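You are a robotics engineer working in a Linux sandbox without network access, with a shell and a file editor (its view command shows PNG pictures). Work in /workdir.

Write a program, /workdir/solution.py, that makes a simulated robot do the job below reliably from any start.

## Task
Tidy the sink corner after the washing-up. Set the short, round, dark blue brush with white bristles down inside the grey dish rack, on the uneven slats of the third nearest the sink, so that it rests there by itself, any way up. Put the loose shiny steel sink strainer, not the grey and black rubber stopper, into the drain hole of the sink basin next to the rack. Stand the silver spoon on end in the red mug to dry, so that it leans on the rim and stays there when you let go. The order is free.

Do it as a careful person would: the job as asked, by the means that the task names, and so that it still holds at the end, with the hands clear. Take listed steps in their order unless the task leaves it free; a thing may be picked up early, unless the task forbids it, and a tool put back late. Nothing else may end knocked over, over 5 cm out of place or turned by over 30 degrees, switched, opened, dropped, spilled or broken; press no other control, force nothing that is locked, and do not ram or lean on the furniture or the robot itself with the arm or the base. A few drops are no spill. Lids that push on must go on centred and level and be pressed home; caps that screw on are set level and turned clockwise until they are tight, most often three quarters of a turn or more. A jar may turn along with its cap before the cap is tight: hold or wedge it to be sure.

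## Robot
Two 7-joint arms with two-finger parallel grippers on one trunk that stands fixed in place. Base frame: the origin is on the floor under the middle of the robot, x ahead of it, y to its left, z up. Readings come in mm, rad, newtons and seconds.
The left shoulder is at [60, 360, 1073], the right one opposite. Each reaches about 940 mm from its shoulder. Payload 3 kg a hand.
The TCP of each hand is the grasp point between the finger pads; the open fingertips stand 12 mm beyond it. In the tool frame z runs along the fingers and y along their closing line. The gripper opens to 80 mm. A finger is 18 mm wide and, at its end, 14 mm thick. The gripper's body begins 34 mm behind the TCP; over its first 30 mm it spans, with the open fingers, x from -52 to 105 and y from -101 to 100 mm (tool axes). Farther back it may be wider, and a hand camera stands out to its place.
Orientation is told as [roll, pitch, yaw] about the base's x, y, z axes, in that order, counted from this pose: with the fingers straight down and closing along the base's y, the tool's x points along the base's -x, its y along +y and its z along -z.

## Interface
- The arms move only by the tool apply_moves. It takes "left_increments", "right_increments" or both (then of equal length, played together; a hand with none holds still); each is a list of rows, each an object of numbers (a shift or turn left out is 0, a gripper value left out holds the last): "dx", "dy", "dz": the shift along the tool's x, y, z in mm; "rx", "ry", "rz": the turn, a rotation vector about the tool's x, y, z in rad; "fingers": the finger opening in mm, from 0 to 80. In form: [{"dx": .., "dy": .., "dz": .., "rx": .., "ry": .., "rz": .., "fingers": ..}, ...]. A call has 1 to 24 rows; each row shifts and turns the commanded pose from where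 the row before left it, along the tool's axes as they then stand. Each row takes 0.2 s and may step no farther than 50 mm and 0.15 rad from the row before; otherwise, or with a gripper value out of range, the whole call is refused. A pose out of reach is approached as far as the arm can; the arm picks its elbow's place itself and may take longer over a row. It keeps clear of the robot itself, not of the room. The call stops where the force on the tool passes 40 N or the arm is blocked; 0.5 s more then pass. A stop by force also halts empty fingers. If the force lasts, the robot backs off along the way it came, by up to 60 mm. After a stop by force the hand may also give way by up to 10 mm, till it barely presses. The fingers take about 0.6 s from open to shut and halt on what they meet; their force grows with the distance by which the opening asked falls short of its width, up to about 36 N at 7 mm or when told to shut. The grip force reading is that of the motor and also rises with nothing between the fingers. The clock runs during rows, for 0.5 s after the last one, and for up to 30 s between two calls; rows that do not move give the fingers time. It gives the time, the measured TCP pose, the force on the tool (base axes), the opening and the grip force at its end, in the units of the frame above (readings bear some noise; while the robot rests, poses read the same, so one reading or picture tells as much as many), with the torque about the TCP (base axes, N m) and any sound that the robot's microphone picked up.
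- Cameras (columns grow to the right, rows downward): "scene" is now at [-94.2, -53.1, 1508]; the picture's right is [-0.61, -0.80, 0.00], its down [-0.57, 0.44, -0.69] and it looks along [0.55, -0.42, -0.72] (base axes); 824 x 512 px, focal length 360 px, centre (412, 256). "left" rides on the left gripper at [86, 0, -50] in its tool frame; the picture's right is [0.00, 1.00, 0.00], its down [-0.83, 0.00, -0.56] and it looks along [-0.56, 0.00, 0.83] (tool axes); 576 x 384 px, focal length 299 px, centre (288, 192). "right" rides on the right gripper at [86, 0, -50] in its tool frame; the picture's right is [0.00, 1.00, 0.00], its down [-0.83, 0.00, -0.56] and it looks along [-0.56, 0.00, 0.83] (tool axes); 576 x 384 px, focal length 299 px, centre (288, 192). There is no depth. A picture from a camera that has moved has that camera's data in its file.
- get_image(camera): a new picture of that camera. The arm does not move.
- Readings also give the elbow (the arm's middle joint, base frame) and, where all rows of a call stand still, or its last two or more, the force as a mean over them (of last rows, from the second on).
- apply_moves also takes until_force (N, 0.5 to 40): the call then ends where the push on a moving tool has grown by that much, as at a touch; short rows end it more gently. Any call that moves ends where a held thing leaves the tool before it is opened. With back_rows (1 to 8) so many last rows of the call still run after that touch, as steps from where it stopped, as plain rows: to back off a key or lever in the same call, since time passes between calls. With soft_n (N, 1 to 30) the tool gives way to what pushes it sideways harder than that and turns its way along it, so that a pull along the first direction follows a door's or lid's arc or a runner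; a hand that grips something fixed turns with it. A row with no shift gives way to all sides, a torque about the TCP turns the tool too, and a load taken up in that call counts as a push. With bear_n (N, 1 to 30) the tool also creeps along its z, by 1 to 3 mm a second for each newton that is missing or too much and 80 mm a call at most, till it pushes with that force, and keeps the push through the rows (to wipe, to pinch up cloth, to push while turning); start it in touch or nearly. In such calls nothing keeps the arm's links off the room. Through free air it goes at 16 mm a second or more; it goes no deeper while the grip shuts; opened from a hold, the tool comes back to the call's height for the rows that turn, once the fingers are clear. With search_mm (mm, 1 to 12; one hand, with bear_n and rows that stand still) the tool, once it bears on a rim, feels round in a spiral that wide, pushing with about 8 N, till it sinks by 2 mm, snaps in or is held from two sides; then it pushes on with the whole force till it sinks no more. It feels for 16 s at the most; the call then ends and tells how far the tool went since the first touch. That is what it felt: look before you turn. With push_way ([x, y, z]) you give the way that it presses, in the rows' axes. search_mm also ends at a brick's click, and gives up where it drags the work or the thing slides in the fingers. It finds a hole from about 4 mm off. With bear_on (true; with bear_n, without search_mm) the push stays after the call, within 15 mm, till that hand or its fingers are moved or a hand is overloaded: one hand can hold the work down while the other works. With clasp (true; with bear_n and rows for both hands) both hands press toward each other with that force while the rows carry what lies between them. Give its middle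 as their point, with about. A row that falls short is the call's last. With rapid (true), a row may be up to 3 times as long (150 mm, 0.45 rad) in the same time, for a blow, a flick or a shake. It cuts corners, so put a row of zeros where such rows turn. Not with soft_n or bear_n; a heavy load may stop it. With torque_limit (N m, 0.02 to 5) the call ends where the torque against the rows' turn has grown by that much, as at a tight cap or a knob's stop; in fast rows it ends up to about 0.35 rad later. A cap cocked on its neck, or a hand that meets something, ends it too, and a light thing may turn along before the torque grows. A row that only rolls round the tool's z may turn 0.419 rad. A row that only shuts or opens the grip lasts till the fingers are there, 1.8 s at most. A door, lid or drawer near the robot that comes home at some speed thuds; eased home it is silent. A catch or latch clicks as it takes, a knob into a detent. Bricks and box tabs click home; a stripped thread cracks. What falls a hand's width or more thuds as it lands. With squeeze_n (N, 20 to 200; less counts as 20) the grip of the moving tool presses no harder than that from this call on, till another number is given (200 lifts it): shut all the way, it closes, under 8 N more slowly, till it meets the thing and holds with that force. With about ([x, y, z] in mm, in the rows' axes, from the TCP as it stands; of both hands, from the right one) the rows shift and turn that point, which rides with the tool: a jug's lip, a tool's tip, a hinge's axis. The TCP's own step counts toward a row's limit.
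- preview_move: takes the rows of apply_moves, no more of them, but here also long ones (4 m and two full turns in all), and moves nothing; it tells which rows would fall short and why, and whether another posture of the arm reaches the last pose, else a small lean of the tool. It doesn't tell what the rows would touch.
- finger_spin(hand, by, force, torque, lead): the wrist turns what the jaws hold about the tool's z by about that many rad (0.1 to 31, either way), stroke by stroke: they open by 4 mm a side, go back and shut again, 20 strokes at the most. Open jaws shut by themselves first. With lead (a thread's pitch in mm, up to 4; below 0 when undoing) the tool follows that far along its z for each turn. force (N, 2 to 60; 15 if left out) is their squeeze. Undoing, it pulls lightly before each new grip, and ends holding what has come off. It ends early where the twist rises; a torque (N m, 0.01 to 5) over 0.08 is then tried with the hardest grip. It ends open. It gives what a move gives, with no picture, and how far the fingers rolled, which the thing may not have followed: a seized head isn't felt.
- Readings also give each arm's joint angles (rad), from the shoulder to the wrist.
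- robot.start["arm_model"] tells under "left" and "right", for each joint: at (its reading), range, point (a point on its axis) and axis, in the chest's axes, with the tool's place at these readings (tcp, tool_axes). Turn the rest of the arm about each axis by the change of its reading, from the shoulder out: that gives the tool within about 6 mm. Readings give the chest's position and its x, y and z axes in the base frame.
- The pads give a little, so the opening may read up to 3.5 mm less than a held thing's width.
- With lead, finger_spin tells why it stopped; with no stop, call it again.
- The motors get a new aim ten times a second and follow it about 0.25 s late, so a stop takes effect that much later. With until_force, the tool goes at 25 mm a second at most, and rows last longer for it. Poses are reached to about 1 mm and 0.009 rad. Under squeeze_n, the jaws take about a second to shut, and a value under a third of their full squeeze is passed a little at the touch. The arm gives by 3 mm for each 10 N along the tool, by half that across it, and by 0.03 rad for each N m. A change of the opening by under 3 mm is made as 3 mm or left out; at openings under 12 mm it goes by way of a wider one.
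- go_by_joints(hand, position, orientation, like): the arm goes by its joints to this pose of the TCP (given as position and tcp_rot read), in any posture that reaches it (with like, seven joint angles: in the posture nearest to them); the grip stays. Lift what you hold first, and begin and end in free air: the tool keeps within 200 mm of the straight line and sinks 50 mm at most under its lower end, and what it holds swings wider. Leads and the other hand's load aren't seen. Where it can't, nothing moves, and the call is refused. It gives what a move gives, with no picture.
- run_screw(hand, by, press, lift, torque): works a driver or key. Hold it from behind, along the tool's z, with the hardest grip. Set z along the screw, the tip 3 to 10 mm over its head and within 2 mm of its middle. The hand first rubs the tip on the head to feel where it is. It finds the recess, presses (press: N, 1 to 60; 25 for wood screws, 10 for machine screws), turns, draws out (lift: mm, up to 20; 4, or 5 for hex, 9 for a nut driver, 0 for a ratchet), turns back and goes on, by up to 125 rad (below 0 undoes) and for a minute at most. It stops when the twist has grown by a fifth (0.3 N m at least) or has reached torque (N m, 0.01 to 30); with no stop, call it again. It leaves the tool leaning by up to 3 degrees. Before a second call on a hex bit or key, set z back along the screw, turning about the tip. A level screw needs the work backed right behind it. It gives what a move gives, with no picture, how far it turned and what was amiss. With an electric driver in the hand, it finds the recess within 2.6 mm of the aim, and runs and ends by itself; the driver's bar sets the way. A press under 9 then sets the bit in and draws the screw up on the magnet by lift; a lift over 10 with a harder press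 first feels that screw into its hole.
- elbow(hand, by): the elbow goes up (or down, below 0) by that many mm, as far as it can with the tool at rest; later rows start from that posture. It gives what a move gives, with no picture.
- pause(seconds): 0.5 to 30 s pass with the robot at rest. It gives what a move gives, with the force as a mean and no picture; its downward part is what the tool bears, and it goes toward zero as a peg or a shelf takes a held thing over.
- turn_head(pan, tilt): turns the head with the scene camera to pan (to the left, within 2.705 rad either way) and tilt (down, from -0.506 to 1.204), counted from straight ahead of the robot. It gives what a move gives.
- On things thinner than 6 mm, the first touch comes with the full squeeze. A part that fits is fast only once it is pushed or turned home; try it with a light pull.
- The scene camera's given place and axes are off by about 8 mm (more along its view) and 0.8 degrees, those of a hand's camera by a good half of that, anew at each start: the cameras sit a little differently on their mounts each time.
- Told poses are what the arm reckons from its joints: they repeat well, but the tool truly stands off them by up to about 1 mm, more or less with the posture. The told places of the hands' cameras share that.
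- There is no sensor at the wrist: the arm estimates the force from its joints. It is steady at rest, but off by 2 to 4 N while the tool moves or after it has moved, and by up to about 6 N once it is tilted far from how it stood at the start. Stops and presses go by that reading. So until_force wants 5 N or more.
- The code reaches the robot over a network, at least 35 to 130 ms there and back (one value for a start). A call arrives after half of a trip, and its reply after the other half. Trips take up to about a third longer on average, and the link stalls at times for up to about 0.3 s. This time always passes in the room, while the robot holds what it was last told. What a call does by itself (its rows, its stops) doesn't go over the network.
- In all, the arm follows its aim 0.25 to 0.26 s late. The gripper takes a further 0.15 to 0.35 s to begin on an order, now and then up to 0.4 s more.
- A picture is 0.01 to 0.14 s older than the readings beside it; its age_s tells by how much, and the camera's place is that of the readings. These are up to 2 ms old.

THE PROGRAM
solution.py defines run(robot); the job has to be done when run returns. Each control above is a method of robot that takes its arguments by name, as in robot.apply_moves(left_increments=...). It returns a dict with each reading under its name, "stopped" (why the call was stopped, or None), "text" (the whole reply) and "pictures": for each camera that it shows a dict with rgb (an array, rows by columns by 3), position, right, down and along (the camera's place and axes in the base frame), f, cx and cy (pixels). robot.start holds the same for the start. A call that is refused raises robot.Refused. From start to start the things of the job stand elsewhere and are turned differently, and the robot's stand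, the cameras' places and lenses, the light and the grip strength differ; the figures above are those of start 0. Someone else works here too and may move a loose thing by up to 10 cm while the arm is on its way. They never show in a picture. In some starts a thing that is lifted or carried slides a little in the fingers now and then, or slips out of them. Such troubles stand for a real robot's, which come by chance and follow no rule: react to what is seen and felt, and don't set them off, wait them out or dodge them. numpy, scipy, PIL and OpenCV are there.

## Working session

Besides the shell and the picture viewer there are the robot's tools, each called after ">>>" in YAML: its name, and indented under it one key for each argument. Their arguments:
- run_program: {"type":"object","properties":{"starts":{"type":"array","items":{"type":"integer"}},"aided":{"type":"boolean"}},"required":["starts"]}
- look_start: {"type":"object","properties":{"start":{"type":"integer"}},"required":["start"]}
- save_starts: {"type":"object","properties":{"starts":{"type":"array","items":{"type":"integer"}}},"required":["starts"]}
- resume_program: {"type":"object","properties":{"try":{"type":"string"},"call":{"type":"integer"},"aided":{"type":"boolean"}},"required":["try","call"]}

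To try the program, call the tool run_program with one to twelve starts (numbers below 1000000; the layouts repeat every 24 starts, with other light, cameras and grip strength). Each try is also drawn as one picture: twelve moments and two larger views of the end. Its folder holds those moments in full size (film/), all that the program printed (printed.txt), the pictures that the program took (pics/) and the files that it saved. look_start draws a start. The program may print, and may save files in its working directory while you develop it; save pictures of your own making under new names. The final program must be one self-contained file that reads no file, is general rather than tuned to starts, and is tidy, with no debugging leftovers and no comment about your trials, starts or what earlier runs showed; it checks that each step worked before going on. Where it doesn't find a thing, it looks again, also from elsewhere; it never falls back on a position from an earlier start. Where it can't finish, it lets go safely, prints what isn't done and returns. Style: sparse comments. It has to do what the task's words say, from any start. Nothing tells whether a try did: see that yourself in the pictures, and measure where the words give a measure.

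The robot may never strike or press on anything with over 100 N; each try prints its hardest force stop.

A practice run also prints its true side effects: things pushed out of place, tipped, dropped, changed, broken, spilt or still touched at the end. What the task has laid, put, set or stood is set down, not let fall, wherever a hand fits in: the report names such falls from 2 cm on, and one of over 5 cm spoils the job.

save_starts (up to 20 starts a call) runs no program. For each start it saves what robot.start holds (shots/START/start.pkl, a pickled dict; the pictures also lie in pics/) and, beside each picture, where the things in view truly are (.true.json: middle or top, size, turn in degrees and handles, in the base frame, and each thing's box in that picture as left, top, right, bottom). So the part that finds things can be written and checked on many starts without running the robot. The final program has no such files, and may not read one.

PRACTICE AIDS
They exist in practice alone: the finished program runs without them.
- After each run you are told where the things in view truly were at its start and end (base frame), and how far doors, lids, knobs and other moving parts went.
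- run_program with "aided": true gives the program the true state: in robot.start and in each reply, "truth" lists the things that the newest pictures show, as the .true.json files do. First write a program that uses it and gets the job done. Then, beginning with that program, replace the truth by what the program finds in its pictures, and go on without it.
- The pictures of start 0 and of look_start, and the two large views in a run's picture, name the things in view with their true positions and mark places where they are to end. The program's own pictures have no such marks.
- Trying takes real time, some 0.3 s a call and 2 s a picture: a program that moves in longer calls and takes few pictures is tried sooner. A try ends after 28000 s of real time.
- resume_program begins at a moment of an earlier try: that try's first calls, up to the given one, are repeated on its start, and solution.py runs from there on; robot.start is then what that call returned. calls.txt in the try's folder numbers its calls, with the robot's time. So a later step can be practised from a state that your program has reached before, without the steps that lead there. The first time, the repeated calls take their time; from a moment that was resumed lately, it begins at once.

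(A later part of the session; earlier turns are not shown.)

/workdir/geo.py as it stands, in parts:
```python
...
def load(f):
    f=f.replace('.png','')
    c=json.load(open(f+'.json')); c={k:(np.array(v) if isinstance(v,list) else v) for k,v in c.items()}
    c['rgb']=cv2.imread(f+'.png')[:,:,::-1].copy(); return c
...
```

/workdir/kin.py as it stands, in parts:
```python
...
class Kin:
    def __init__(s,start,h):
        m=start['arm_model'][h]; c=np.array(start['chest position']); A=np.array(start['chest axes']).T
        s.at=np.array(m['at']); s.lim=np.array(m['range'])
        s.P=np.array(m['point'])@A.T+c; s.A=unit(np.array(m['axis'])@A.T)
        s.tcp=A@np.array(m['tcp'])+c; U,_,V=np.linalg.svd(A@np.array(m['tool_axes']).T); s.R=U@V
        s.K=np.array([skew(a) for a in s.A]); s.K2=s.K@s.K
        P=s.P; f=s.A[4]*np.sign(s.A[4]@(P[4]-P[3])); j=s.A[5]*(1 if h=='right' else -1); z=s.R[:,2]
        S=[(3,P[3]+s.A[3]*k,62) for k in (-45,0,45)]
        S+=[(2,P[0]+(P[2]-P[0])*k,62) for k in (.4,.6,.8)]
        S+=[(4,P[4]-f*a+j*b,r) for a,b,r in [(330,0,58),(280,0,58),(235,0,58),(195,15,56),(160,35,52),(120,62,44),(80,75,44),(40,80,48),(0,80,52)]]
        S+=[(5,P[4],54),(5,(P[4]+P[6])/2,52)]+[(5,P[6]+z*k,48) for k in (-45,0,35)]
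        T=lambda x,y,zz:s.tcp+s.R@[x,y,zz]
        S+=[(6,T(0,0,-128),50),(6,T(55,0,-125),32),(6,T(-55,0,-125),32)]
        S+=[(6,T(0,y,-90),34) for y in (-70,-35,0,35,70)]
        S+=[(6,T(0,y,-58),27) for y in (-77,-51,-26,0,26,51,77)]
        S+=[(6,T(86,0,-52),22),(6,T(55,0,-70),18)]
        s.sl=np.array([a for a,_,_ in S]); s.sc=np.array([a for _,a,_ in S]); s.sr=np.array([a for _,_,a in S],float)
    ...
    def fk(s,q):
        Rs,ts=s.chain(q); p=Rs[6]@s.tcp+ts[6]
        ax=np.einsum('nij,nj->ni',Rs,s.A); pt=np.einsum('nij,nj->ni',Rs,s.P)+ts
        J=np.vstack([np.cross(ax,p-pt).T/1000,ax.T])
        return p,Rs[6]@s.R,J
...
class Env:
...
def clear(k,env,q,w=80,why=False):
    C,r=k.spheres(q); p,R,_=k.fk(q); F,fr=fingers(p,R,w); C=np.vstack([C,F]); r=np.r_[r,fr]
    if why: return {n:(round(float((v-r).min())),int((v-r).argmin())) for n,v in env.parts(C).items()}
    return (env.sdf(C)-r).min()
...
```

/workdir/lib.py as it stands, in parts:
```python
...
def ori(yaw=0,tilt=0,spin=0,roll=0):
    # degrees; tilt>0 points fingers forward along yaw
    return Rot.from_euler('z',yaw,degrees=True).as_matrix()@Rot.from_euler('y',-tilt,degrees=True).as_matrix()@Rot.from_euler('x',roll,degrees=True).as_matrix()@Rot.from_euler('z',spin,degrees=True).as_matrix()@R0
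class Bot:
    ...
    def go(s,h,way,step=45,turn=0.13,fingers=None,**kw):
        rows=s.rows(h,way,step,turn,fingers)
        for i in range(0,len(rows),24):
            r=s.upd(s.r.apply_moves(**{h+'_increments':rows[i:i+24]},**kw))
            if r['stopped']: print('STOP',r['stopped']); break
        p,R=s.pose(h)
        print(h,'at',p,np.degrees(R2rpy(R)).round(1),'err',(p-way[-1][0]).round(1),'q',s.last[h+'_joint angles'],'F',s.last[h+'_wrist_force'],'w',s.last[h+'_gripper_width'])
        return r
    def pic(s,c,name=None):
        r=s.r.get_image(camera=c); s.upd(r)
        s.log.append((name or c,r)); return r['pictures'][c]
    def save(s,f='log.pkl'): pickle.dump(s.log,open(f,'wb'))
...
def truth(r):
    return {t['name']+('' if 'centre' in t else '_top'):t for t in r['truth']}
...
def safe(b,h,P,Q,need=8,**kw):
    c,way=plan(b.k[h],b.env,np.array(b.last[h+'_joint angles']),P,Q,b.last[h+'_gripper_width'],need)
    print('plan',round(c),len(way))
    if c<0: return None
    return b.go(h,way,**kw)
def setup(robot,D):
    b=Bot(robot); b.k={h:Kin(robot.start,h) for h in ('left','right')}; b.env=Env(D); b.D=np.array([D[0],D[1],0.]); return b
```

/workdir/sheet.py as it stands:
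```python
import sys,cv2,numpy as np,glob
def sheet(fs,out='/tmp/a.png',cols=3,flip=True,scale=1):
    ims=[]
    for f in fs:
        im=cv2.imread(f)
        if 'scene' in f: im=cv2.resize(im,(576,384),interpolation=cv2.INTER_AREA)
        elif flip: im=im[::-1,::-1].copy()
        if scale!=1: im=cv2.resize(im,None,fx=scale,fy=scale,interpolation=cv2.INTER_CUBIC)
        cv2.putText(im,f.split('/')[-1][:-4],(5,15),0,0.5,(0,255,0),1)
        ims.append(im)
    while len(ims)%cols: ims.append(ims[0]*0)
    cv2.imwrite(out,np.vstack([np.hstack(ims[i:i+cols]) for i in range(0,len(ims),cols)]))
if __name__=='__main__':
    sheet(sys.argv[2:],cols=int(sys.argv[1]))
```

View /tmp/a.png

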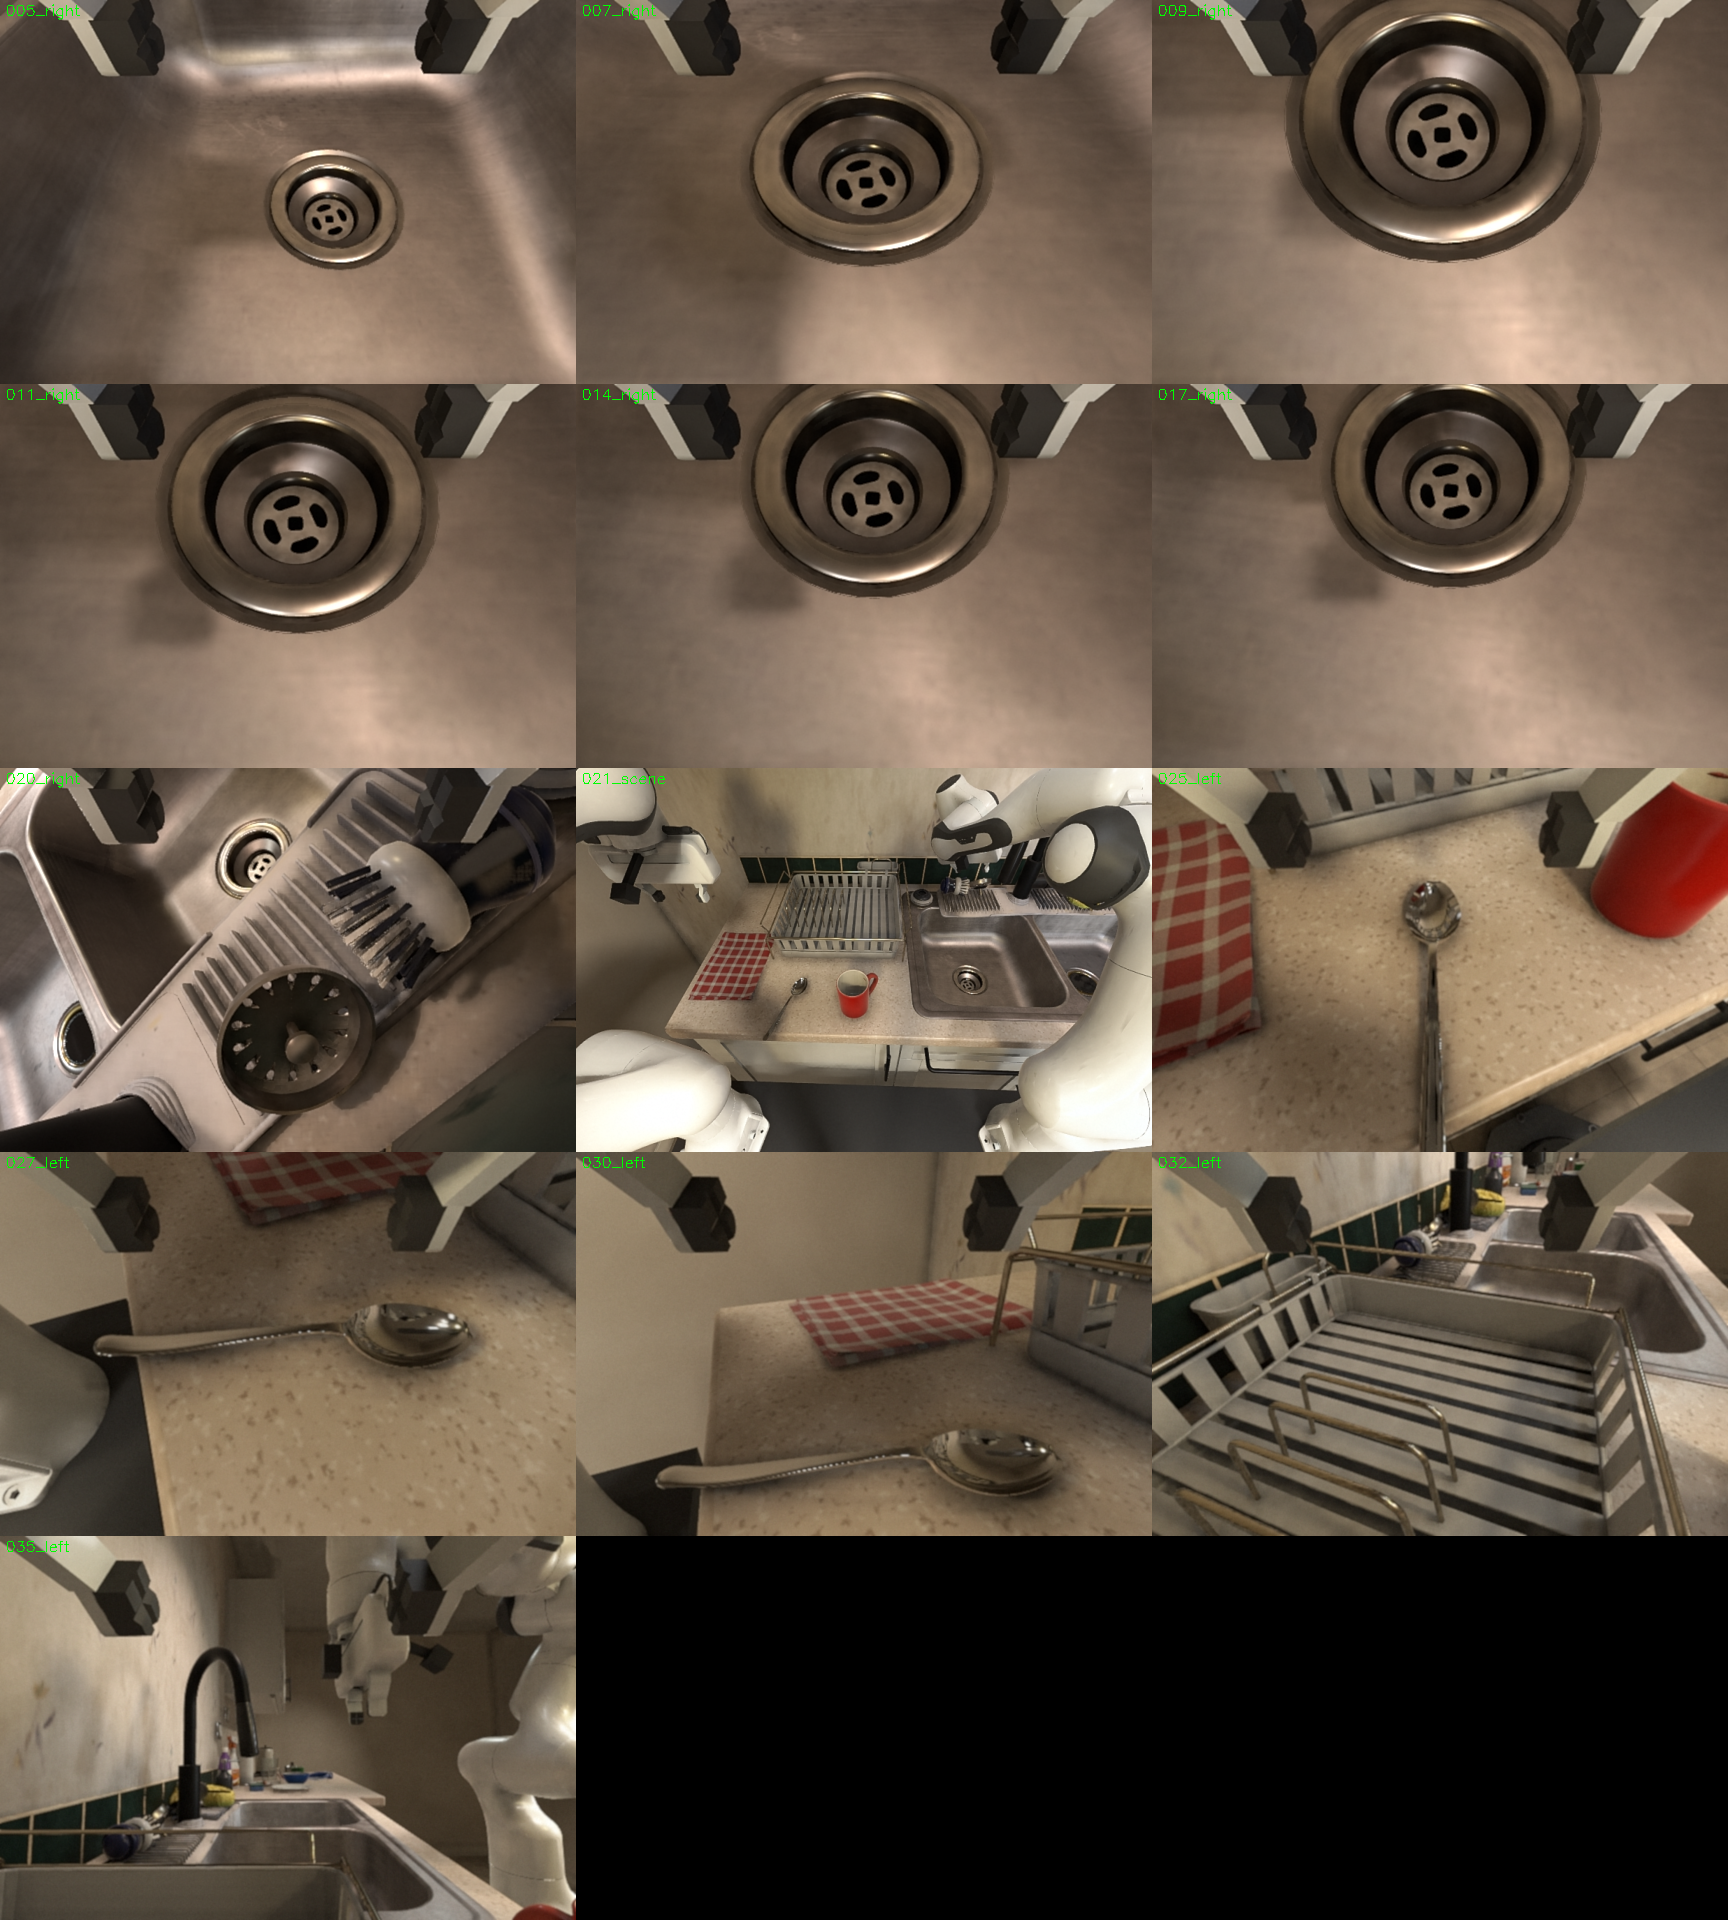

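View /workdir/runs/004_start7/film.png

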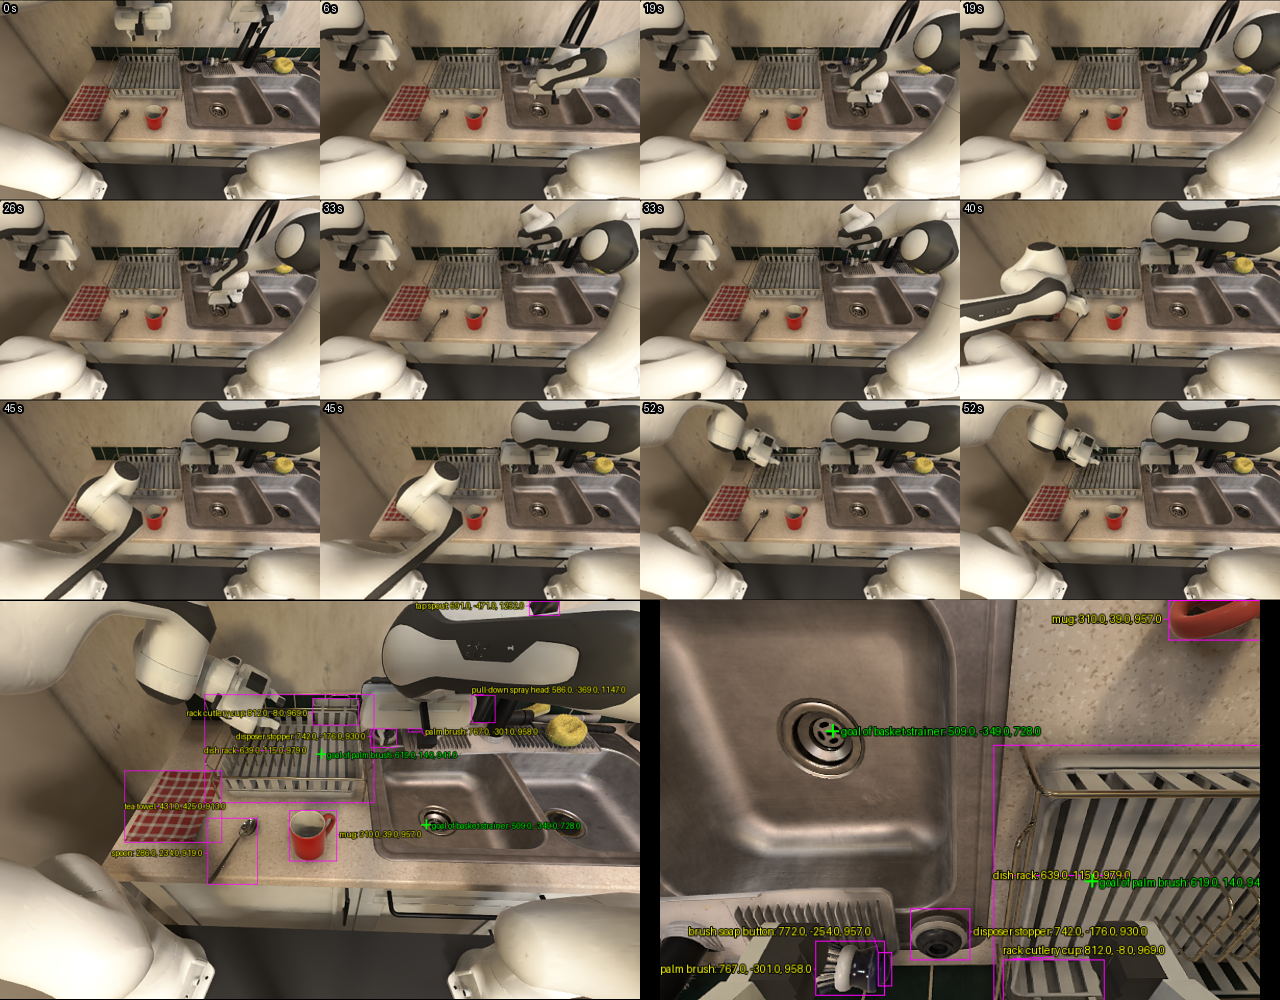

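```bash
cd /workdir; python3 - <<'E'
import pickle
from kin import *; from geo import *
d=pickle.load(open('shots/7/start.pkl','rb')); D=np.array([509,-349,0]); env=Env(D); k=Kin(d,'right')
for q in ([0.023, 0.387, 0.0, 2.306, 0.012, 0.796, 0.014],[0.026, 0.319, 0.003, 2.374, 0.017, 0.745, 0.021],[0.019, 0.309, 0.009, 2.375, -0.009, 0.81, -0.054],[0.017, 0.307, 0.012, 2.374, -0.023, 0.833, -0.086]):
    print(clear(k,env,q,why=True)); p,R,_=k.fk(q); print('tip in tool', R.T@(D+[72,-12,1097]-p))
c=load('runs/004_start7/pics/020_right')
im=c['rgb'][::-1,::-1,::-1][60:360,200:500]
im=(255*(im/255.)**.6).astype(np.uint8)
c2=load('runs/004_start7/pics/035_left'); im2=c2['rgb'][::-1,::-1,::-1][0:300,200:500]
cv2.imwrite('/tmp/a.png',cv2.resize(np.hstack([im,im2]),None,fx=3,fy=3,interpolation=cv2.INTER_CUBIC))
L=pickle.load(open('runs/004_start7/log.pkl','rb'))
for t in L[6][1]['truth']: print(t)
E
```

```text
{'counter': (19, 22), 'wall': (214, 22), 'tap': (49, 15), 'rack': (134, 14), 'handle': (104, 14), 'mat': (19, 22), 'plug': (132, 22)}
tip in tool [  32.94731872  -12.12135478 -304.07225034]
{'counter': (31, 22), 'wall': (226, 22), 'tap': (55, 15), 'rack': (133, 14), 'handle': (103, 14), 'mat': (31, 22), 'plug': (138, 22)}
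tip in tool [   6.81599032  -14.10931406 -294.39190309]
{'counter': (38, 22), 'wall': (233, 22), 'tap': (53, 15), 'rack': (134, 14), 'handle': (104, 14), 'mat': (38, 22), 'plug': (139, 22)}
tip in tool [  11.93290331  -15.6950471  -294.80980122]
{'counter': (41, 22), 'wall': (236, 22), 'tap': (52, 15), 'rack': (133, 14), 'handle': (103, 14), 'mat': (41, 22), 'plug': (139, 22)}
tip in tool [  14.50720902  -17.17327489 -295.00733865]
{'name': 'palm brush', 'centre': [767.0, -301.0, 958.0], 'size': [59.0, 59.0, 83.0], 'yaw': -6.0, 'tilt': 90, 'foot_top_z': [921.0, 994.0]}
{'name': 'dish rack', 'top': [619.0, 14.0, 941.0], 'size': [150.0, 280.0], 'yaw': -90.0}
{'name': 'basket strainer', 'centre': [771.0, -395.0, 951.0], 'size': [78.0, 76.0, 56.0], 'yaw': -89.0, 'tilt': 44, 'foot_top_z': [900.0, 1003.0], 'handles': [[787.0, -392.0, 968.0]]}
{'name': 'basket drain hole', 'top': [509.0, -349.0, 728.0], 'size': [84.0, 84.0], 'yaw': -90.0}
{'name': 'spoon', 'centre': [286.0, 234.0, 919.0], 'size': [189.0, 39.0, 18.0], 'yaw': -23.0, 'tilt': 1, 'foot_top_z': [910.0, 928.0], 'handles': [[262.0, 244.0, 918.0]]}
{'name': 'brush soap button', 'centre': [772.0, -254.0, 957.0], 'handles': [[773.0, -246.0, 957.0]], 'moves': 'slides', 'axis': [-0.1, -1.0, 0.0], 'now': -0.0, 'shut_open': [0.0, 6.0]}
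{'name': 'disposer stopper', 'centre': [742.0, -176.0, 930.0], 'size': [89.0, 89.0, 39.0], 'yaw': -90.0, 'tilt': 0, 'foot_top_z': [910.0, 949.0]}
{'name': 'pull-down spray head', 'centre': [586.0, -369.0, 1147.0], 'handles': [[588.0, -371.0, 1161.0]], 'moves': 'slides', 'axis': [-0.15, 0.12, -0.98], 'now': -0.0, 'shut_open': [0.0, 75.0]}
{'name': 'ribbed drip mat', 'centre': [731.0, -552.0, 923.0], 'size': [630.0, 157.0, 25.0], 'yaw': -90.0, 'tilt': 0, 'foot_top_z': [911.0, 935.0]}
{'name': 'tap spout', 'centre': [691.0, -471.0, 1252.0], 'handles': [[599.0, -380.0, 1235.0]], 'moves': 'turns', 'axis': [0.0, 0.03, 1.0], 'pivot': [752.0, -538.0, 1070.0], 'now': -45.1, 'shut_open': [-45.0, 48.0]}
{'name': 'tap heat knob', 'centre': [752.0, -616.0, 991.0], 'handles': [[752.0, -616.0, 991.0]], 'moves': 'turns', 'axis': [0.0, 1.0, -0.03], 'pivot': [752.0, -616.0, 991.0], 'now': -0.0, 'shut_open': [0.0, 90.0]}
{'name': 'tea towel', 'centre': [431.0, 425.0, 913.0], 'corners': [[556.0, 334.0, 911.0], [556.0, 510.0, 919.0], [305.0, 515.0, 911.0], [307.0, 336.0, 911.0]], 'top_z': 925.0, 'own_corners': [[305.0, 515.0, 911.0], [303.0, 509.0, 913.0], [313.0, 510.0, 914.0], [314.0, 513.0, 916.0]], 'lies_open': 0.26}
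{'name': 'tap lever', 'centre': [699.0, -621.0, 990.0], 'handles': [[684.0, -621.0, 990.0]], 'moves': 'turns', 'axis': [0.0, 0.03, 1.0], 'pivot': [734.0, -622.0, 992.0], 'now': -0.0, 'shut_open': [0.0, 42.0]}
{'name': 'rack cutlery cup', 'centre': [812.0, -8.0, 969.0], 'size': [150.0, 61.0, 74.0], 'yaw': -90.0, 'tilt': 1, 'foot_top_z': [932.0, 1007.0]}
{'name': 'wand sponge head', 'centre': [830.0, -692.0, 970.0], 'corners': [[842.0, -735.0, 974.0], [837.0, -640.0, 946.0], [823.0, -641.0, 947.0], [819.0, -735.0, 974.0]], 'top_z': 1006.0}
{'name': 'bottle brush', 'centre': [789.0, -749.0, 943.0], 'size': [401.0, 41.0, 41.0], 'yaw': -96.0, 'tilt': 7, 'foot_top_z': [913.0, 974.0]}
```

View /tmp/a.png

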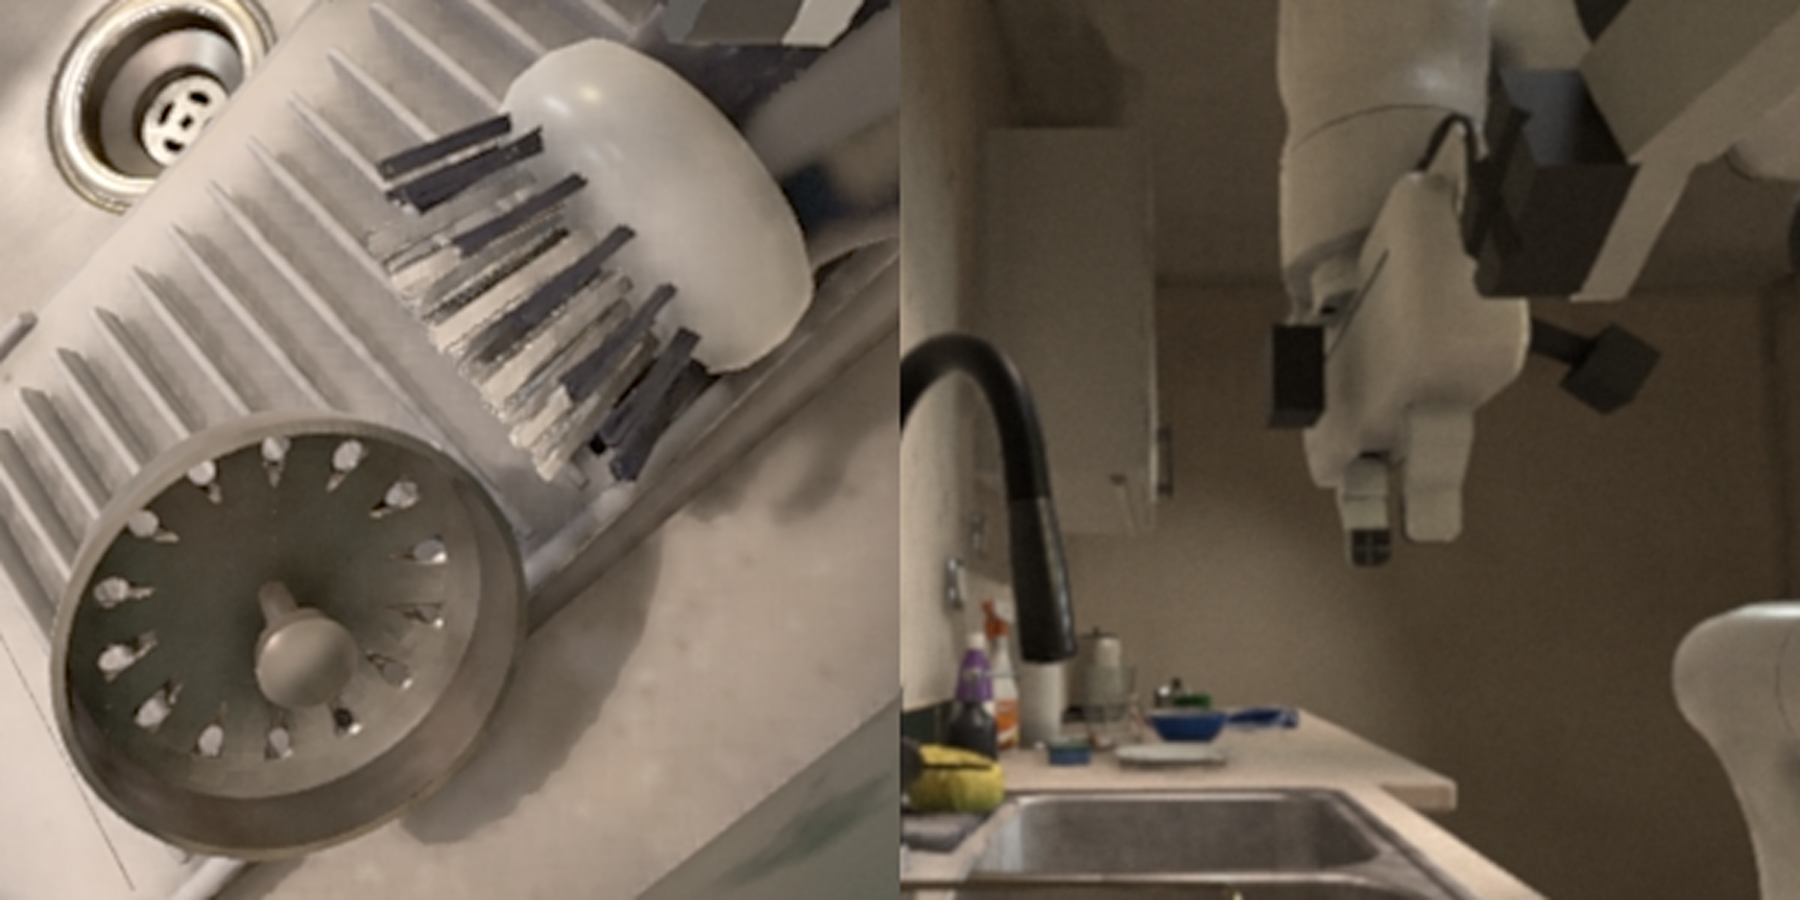

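```bash
cd /workdir; python3 - <<'E'
s=open('kin.py').read()
s=s.replace("S+=[(5,P[4],54),(5,(P[4]+P[6])/2,52)]+[(5,P[6]+z*k,48) for k in (-45,0,35)]","P7=P[6]-107*z; S+=[(5,P[4],54),(5,(P[4]+P7)/2,52)]+[(5,P7+z*k,50) for k in (-48,0,35)]")
s=s.replace("S+=[(6,T(86,0,-52),22),(6,T(55,0,-70),18)]","S+=[(6,T(86,0,-52),22),(6,T(55,0,-70),18),(6,T(-38,0,-58),20),(6,T(-38,0,-80),20)]")
open('kin.py','w').write(s)
E
cat > solution.py <<'E'
import sys,os
sys.path.insert(0,'/workdir')
from lib import *
def run(robot):
    T=truth(robot.start); b=setup(robot,T['basket drain hole_top']['top']); D=b.D
    b.go('left',[((350,520,1200),ori(0,0))])
    b.go('right',[(D+(-120,30,1230),ori(0,0))])
    b.go('right',[(D+(-120,330,1150),ori(0,0))])
    cam=np.array([86,0,-50]); al=np.array([-.56,0,.83])
    S=D+(-170,480,910)
    for yaw,tilt,d in [(0,-15,260),(60,-10,230),(110,10,240),(50,20,260)]:
        R=ori(yaw,tilt); safe(b,'right',S-R@(cam+al*d),R); b.pic('right')
    safe(b,'right',D+(-30,100,1100),ori(0,20)); 
    safe(b,'right',D+(150,0,1000),ori(-20,50)); b.pic('right')
    safe(b,'right',D+(215,10,1030),ori(-45,35)); b.pic('right')
    safe(b,'right',D+(240,30,1035),ori(-75,30)); b.pic('right')
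    safe(b,'right',D+(202,15,1032),ori(-60,45,-90)); b.pic('right')
    safe(b,'right',D+(229,39,1019),ori(-80,45,-135)); b.pic('right')
    safe(b,'right',D+(215,36,1014),ori(-60,45,-179)); b.pic('right')
    b.save()
E
```

```text
(no output)
```

>>> run_program:
  starts: [7]
  aided: true

```text
start 7: the program ran to its end; ended at 64 s after 23 calls; force stops 0; side effects: none; picture: runs/005_start7/film.png
truly, at the start (base frame, mm): palm brush middle [767.0, -301.0, 958.0], turned -6.0 degrees; dish rack top [619.0, 14.0, 941.0], turned -90.0 degrees; basket strainer middle [771.0, -395.0, 951.0], turned -89.0 degrees; basket drain hole top [509.0, -349.0, 728.0], turned -90.0 degrees; spoon middle [286.0, 234.0, 919.0], turned -23.0 degrees; pull-down spray head middle [586.0, -369.0, 1147.0], slid to -0.0 (shut 0.0, open 75.0); tap spout middle [691.0, -471.0, 1252.0], turned to -45.1 degrees (shut -45.0, open 48.0); dish rack middle [639.0, 115.0, 979.0], turned -90.0 degrees; mug middle [310.0, 39.0, 957.0], turned -53.0 degrees; brush soap button middle [772.0, -254.0, 957.0], slid to -0.0 (shut 0.0, open 6.0); disposer stopper middle [742.0, -176.0, 930.0], turned -90.0 degrees; tap lever middle [699.0, -621.0, 990.0], turned to -0.0 degrees (shut 0.0, open 42.0); tap heat knob middle [752.0, -616.0, 991.0], turned to -0.0 degrees (shut 0.0, open 90.0); ribbed drip mat middle [731.0, -552.0, 923.0], turned -90.0 degrees
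truly, at the end (base frame, mm): palm brush middle [706.0, -296.0, 958.0], turned 170.0 degrees; dish rack top [619.0, 14.0, 941.0], turned -90.0 degrees; basket strainer middle [769.0, -393.0, 951.0], turned -88.0 degrees; basket drain hole top [509.0, -349.0, 728.0], turned -90.0 degrees; spoon middle [286.0, 234.0, 919.0], turned -23.0 degrees; brush soap button middle [714.0, -249.0, 958.0], slid to -0.0 (shut 0.0, open 6.0); disposer stopper middle [742.0, -176.0, 930.0], turned -90.0 degrees; ribbed drip mat middle [731.0, -552.0, 923.0], turned -90.0 degrees; tap spout middle [691.0, -471.0, 1252.0], turned to -45.1 degrees (shut -45.0, open 48.0); tea towel middle [431.0, 425.0, 913.0], its own corners [[305.0, 515.0, 911.0], [303.0, 509.0, 913.0], [313.0, 510.0, 914.0], [314.0, 513.0, 916.0]], 26% lying open; rack cutlery cup middle [812.0, -8.0, 969.0], turned -90.0 degrees; dish rack middle [639.0, 115.0, 979.0], turned -90.0 degrees
truly, parts that move: pull-down spray head slides from 0 (shut) to 75 (open) mm: -0 at the start, -0 to -0 on the way, -0 at the end; tap spout turns from -45 (shut) to 48 (open) degrees: -45.1 at the start, -45.1 to -45.1 on the way, -45.1 at the end; brush soap button slides from 0 (shut) to 6 (open) mm: -0 at the start, -0 to -0 on the way, -0 at the end; tap lever turns from 0 (shut) to 42 (open) degrees: -0 at the start, -0 to -0 on the way, -0 at the end; tap heat knob turns from 0 (shut) to 90 (open) degrees: -0 at the start, -0 to -0 on the way, -0 at the end
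left at [ 348.9  520.1 1199.7] [-0.2 -0.1 -0.1] err [-1.1  0.1 -0.3] q [0.157, -0.834, -0.452, 2.384, -0.326, 1.539, -0.15] F [0.7, -0.1, -0.3] w 79.9
right at [ 390.1 -318.7 1230.8] [ 0.  -0.1  0. ] err [1.1 0.3 0.8] q [0.086, -0.705, 0.026, 2.307, 0.017, 1.538, 0.105] F [-0.4, -0.3, 1.4] w 79.9
right at [ 388.   -19.9 1150.7] [ 0.1  0.  -0.1] err [-1.  -0.9  0.7] q [0.22, -0.321, 0.518, 2.161, 0.166, 1.264, 0.668] F [0.1, -0.6, 0.6] w 79.9
plan 111 1
right at [ 323.8  131.2 1084.1] [-0.3 15.2  0. ] err [-0.5  0.2 -1.5] q [0.339, 0.133, 0.7, 1.888, 0.145, 1.295, 0.99] F [0.0, -0.4, 0.2] w 79.9
plan 72 1
right at [ 330.2  115.4 1057.2] [ 0.2  9.8 60.3] err [ 0.  -0.3  1. ] q [0.332, 0.147, 0.754, 1.936, -0.094, 1.272, 0.073] F [0.1, -0.1, 1.5] w 79.9
plan 35 1
right at [ 364.1   61.5 1048.4] [ -0.4  -9.9 109.8] err [-0.1 -0.4 -0.1] q [0.26, -0.127, 0.637, 2.276, 0.284, 0.892, -1.19] F [-0.7, -0.1, 0.4] w 79.9
plan 43 1
right at [ 266.2   44.9 1045.3] [  0.1 -19.7  49.7] err [-0.3  0.2 -0.1] q [0.265, -0.578, 0.878, 2.628, 0.607, 0.639, -0.183] F [2.2, 0.4, 1.3] w 79.9
plan 70 1
right at [ 480.5 -248.7 1100.2] [  0.1 -20.    0.1] err [1.5 0.3 0.2] q [-0.309, -0.63, 0.571, 2.618, 0.368, 0.754, -0.003] F [0.3, -0.5, 0.7] w 79.9
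plan -13 3
plan 5 4
right at [ 723.3 -337.9 1030.4] [  0.3 -35.3 -45.1] err [-0.7  1.1  0.4] q [-1.901, -0.648, 1.894, 2.018, 0.234, 0.506, 0.794] F [1.1, -1.9, 2.3] w 79.9
plan 6 3
right at [ 749.4 -319.7 1034.9] [ -0.2 -29.9 -74.8] err [ 0.4 -0.7 -0.1] q [-2.066, -0.855, 1.934, 1.606, 0.312, 1.052, 1.237] F [2.0, -2.9, 1.5] w 79.9
plan -999 1
plan 8 2
right at [ 737.8 -309.1 1018.6] [ 35.5  29.6 154.9] err [-0.2  0.9 -0.4] q [-2.309, -0.616, 2.417, 1.616, -0.44, 1.108, -2.121] F [0.9, -1.6, 3.1] w 79.9
plan 38 1
right at [ 724.3 -312.6 1014.1] [  0.6  44.9 121.2] err [0.3 0.4 0.1] q [-2.138, -0.494, 2.243, 1.916, -0.564, 0.712, -1.496] F [4.0, -2.6, 1.7] w 79.9
```

```bash
cd /workdir; python3 sheet.py 3 $(ls runs/005_start7/pics/*.png | grep -v 000_); python3 - <<'E'
import pickle
for n,r in pickle.load(open('runs/005_start7/log.pkl','rb')):
    print(r['t'],[(t['name'],t['centre'],t['yaw'],t.get('handles')) for t in r['truth'] if t['name'] in('palm brush','basket strainer')])
E
cat runs/005_start7/calls.txt | tr '\n' ';'
```

```text
1 2.8 s apply_moves;2 5.0 s apply_moves;3 7.8 s apply_moves;4 9.4 s apply_moves;5 9.5 s get_image;6 12.0 s apply_moves;7 12.1 s get_image;8 15.2 s apply_moves;9 15.3 s get_image;10 17.8 s apply_moves;11 17.9 s get_image;12 20.3 s apply_moves;13 27.0 s get_image;14 39.7 s apply_moves;15 39.9 s get_image;16 48.6 s apply_moves;17 48.7 s get_image;18 54.1 s get_image;19 59.7 s apply_moves;20 61.8 s apply_moves;21 62.0 s get_image;22 63.6 s apply_moves;23 63.7 s get_image;Traceback (most recent call last):
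  File "<stdin>", line 3, in <module>
KeyError: 't'
```

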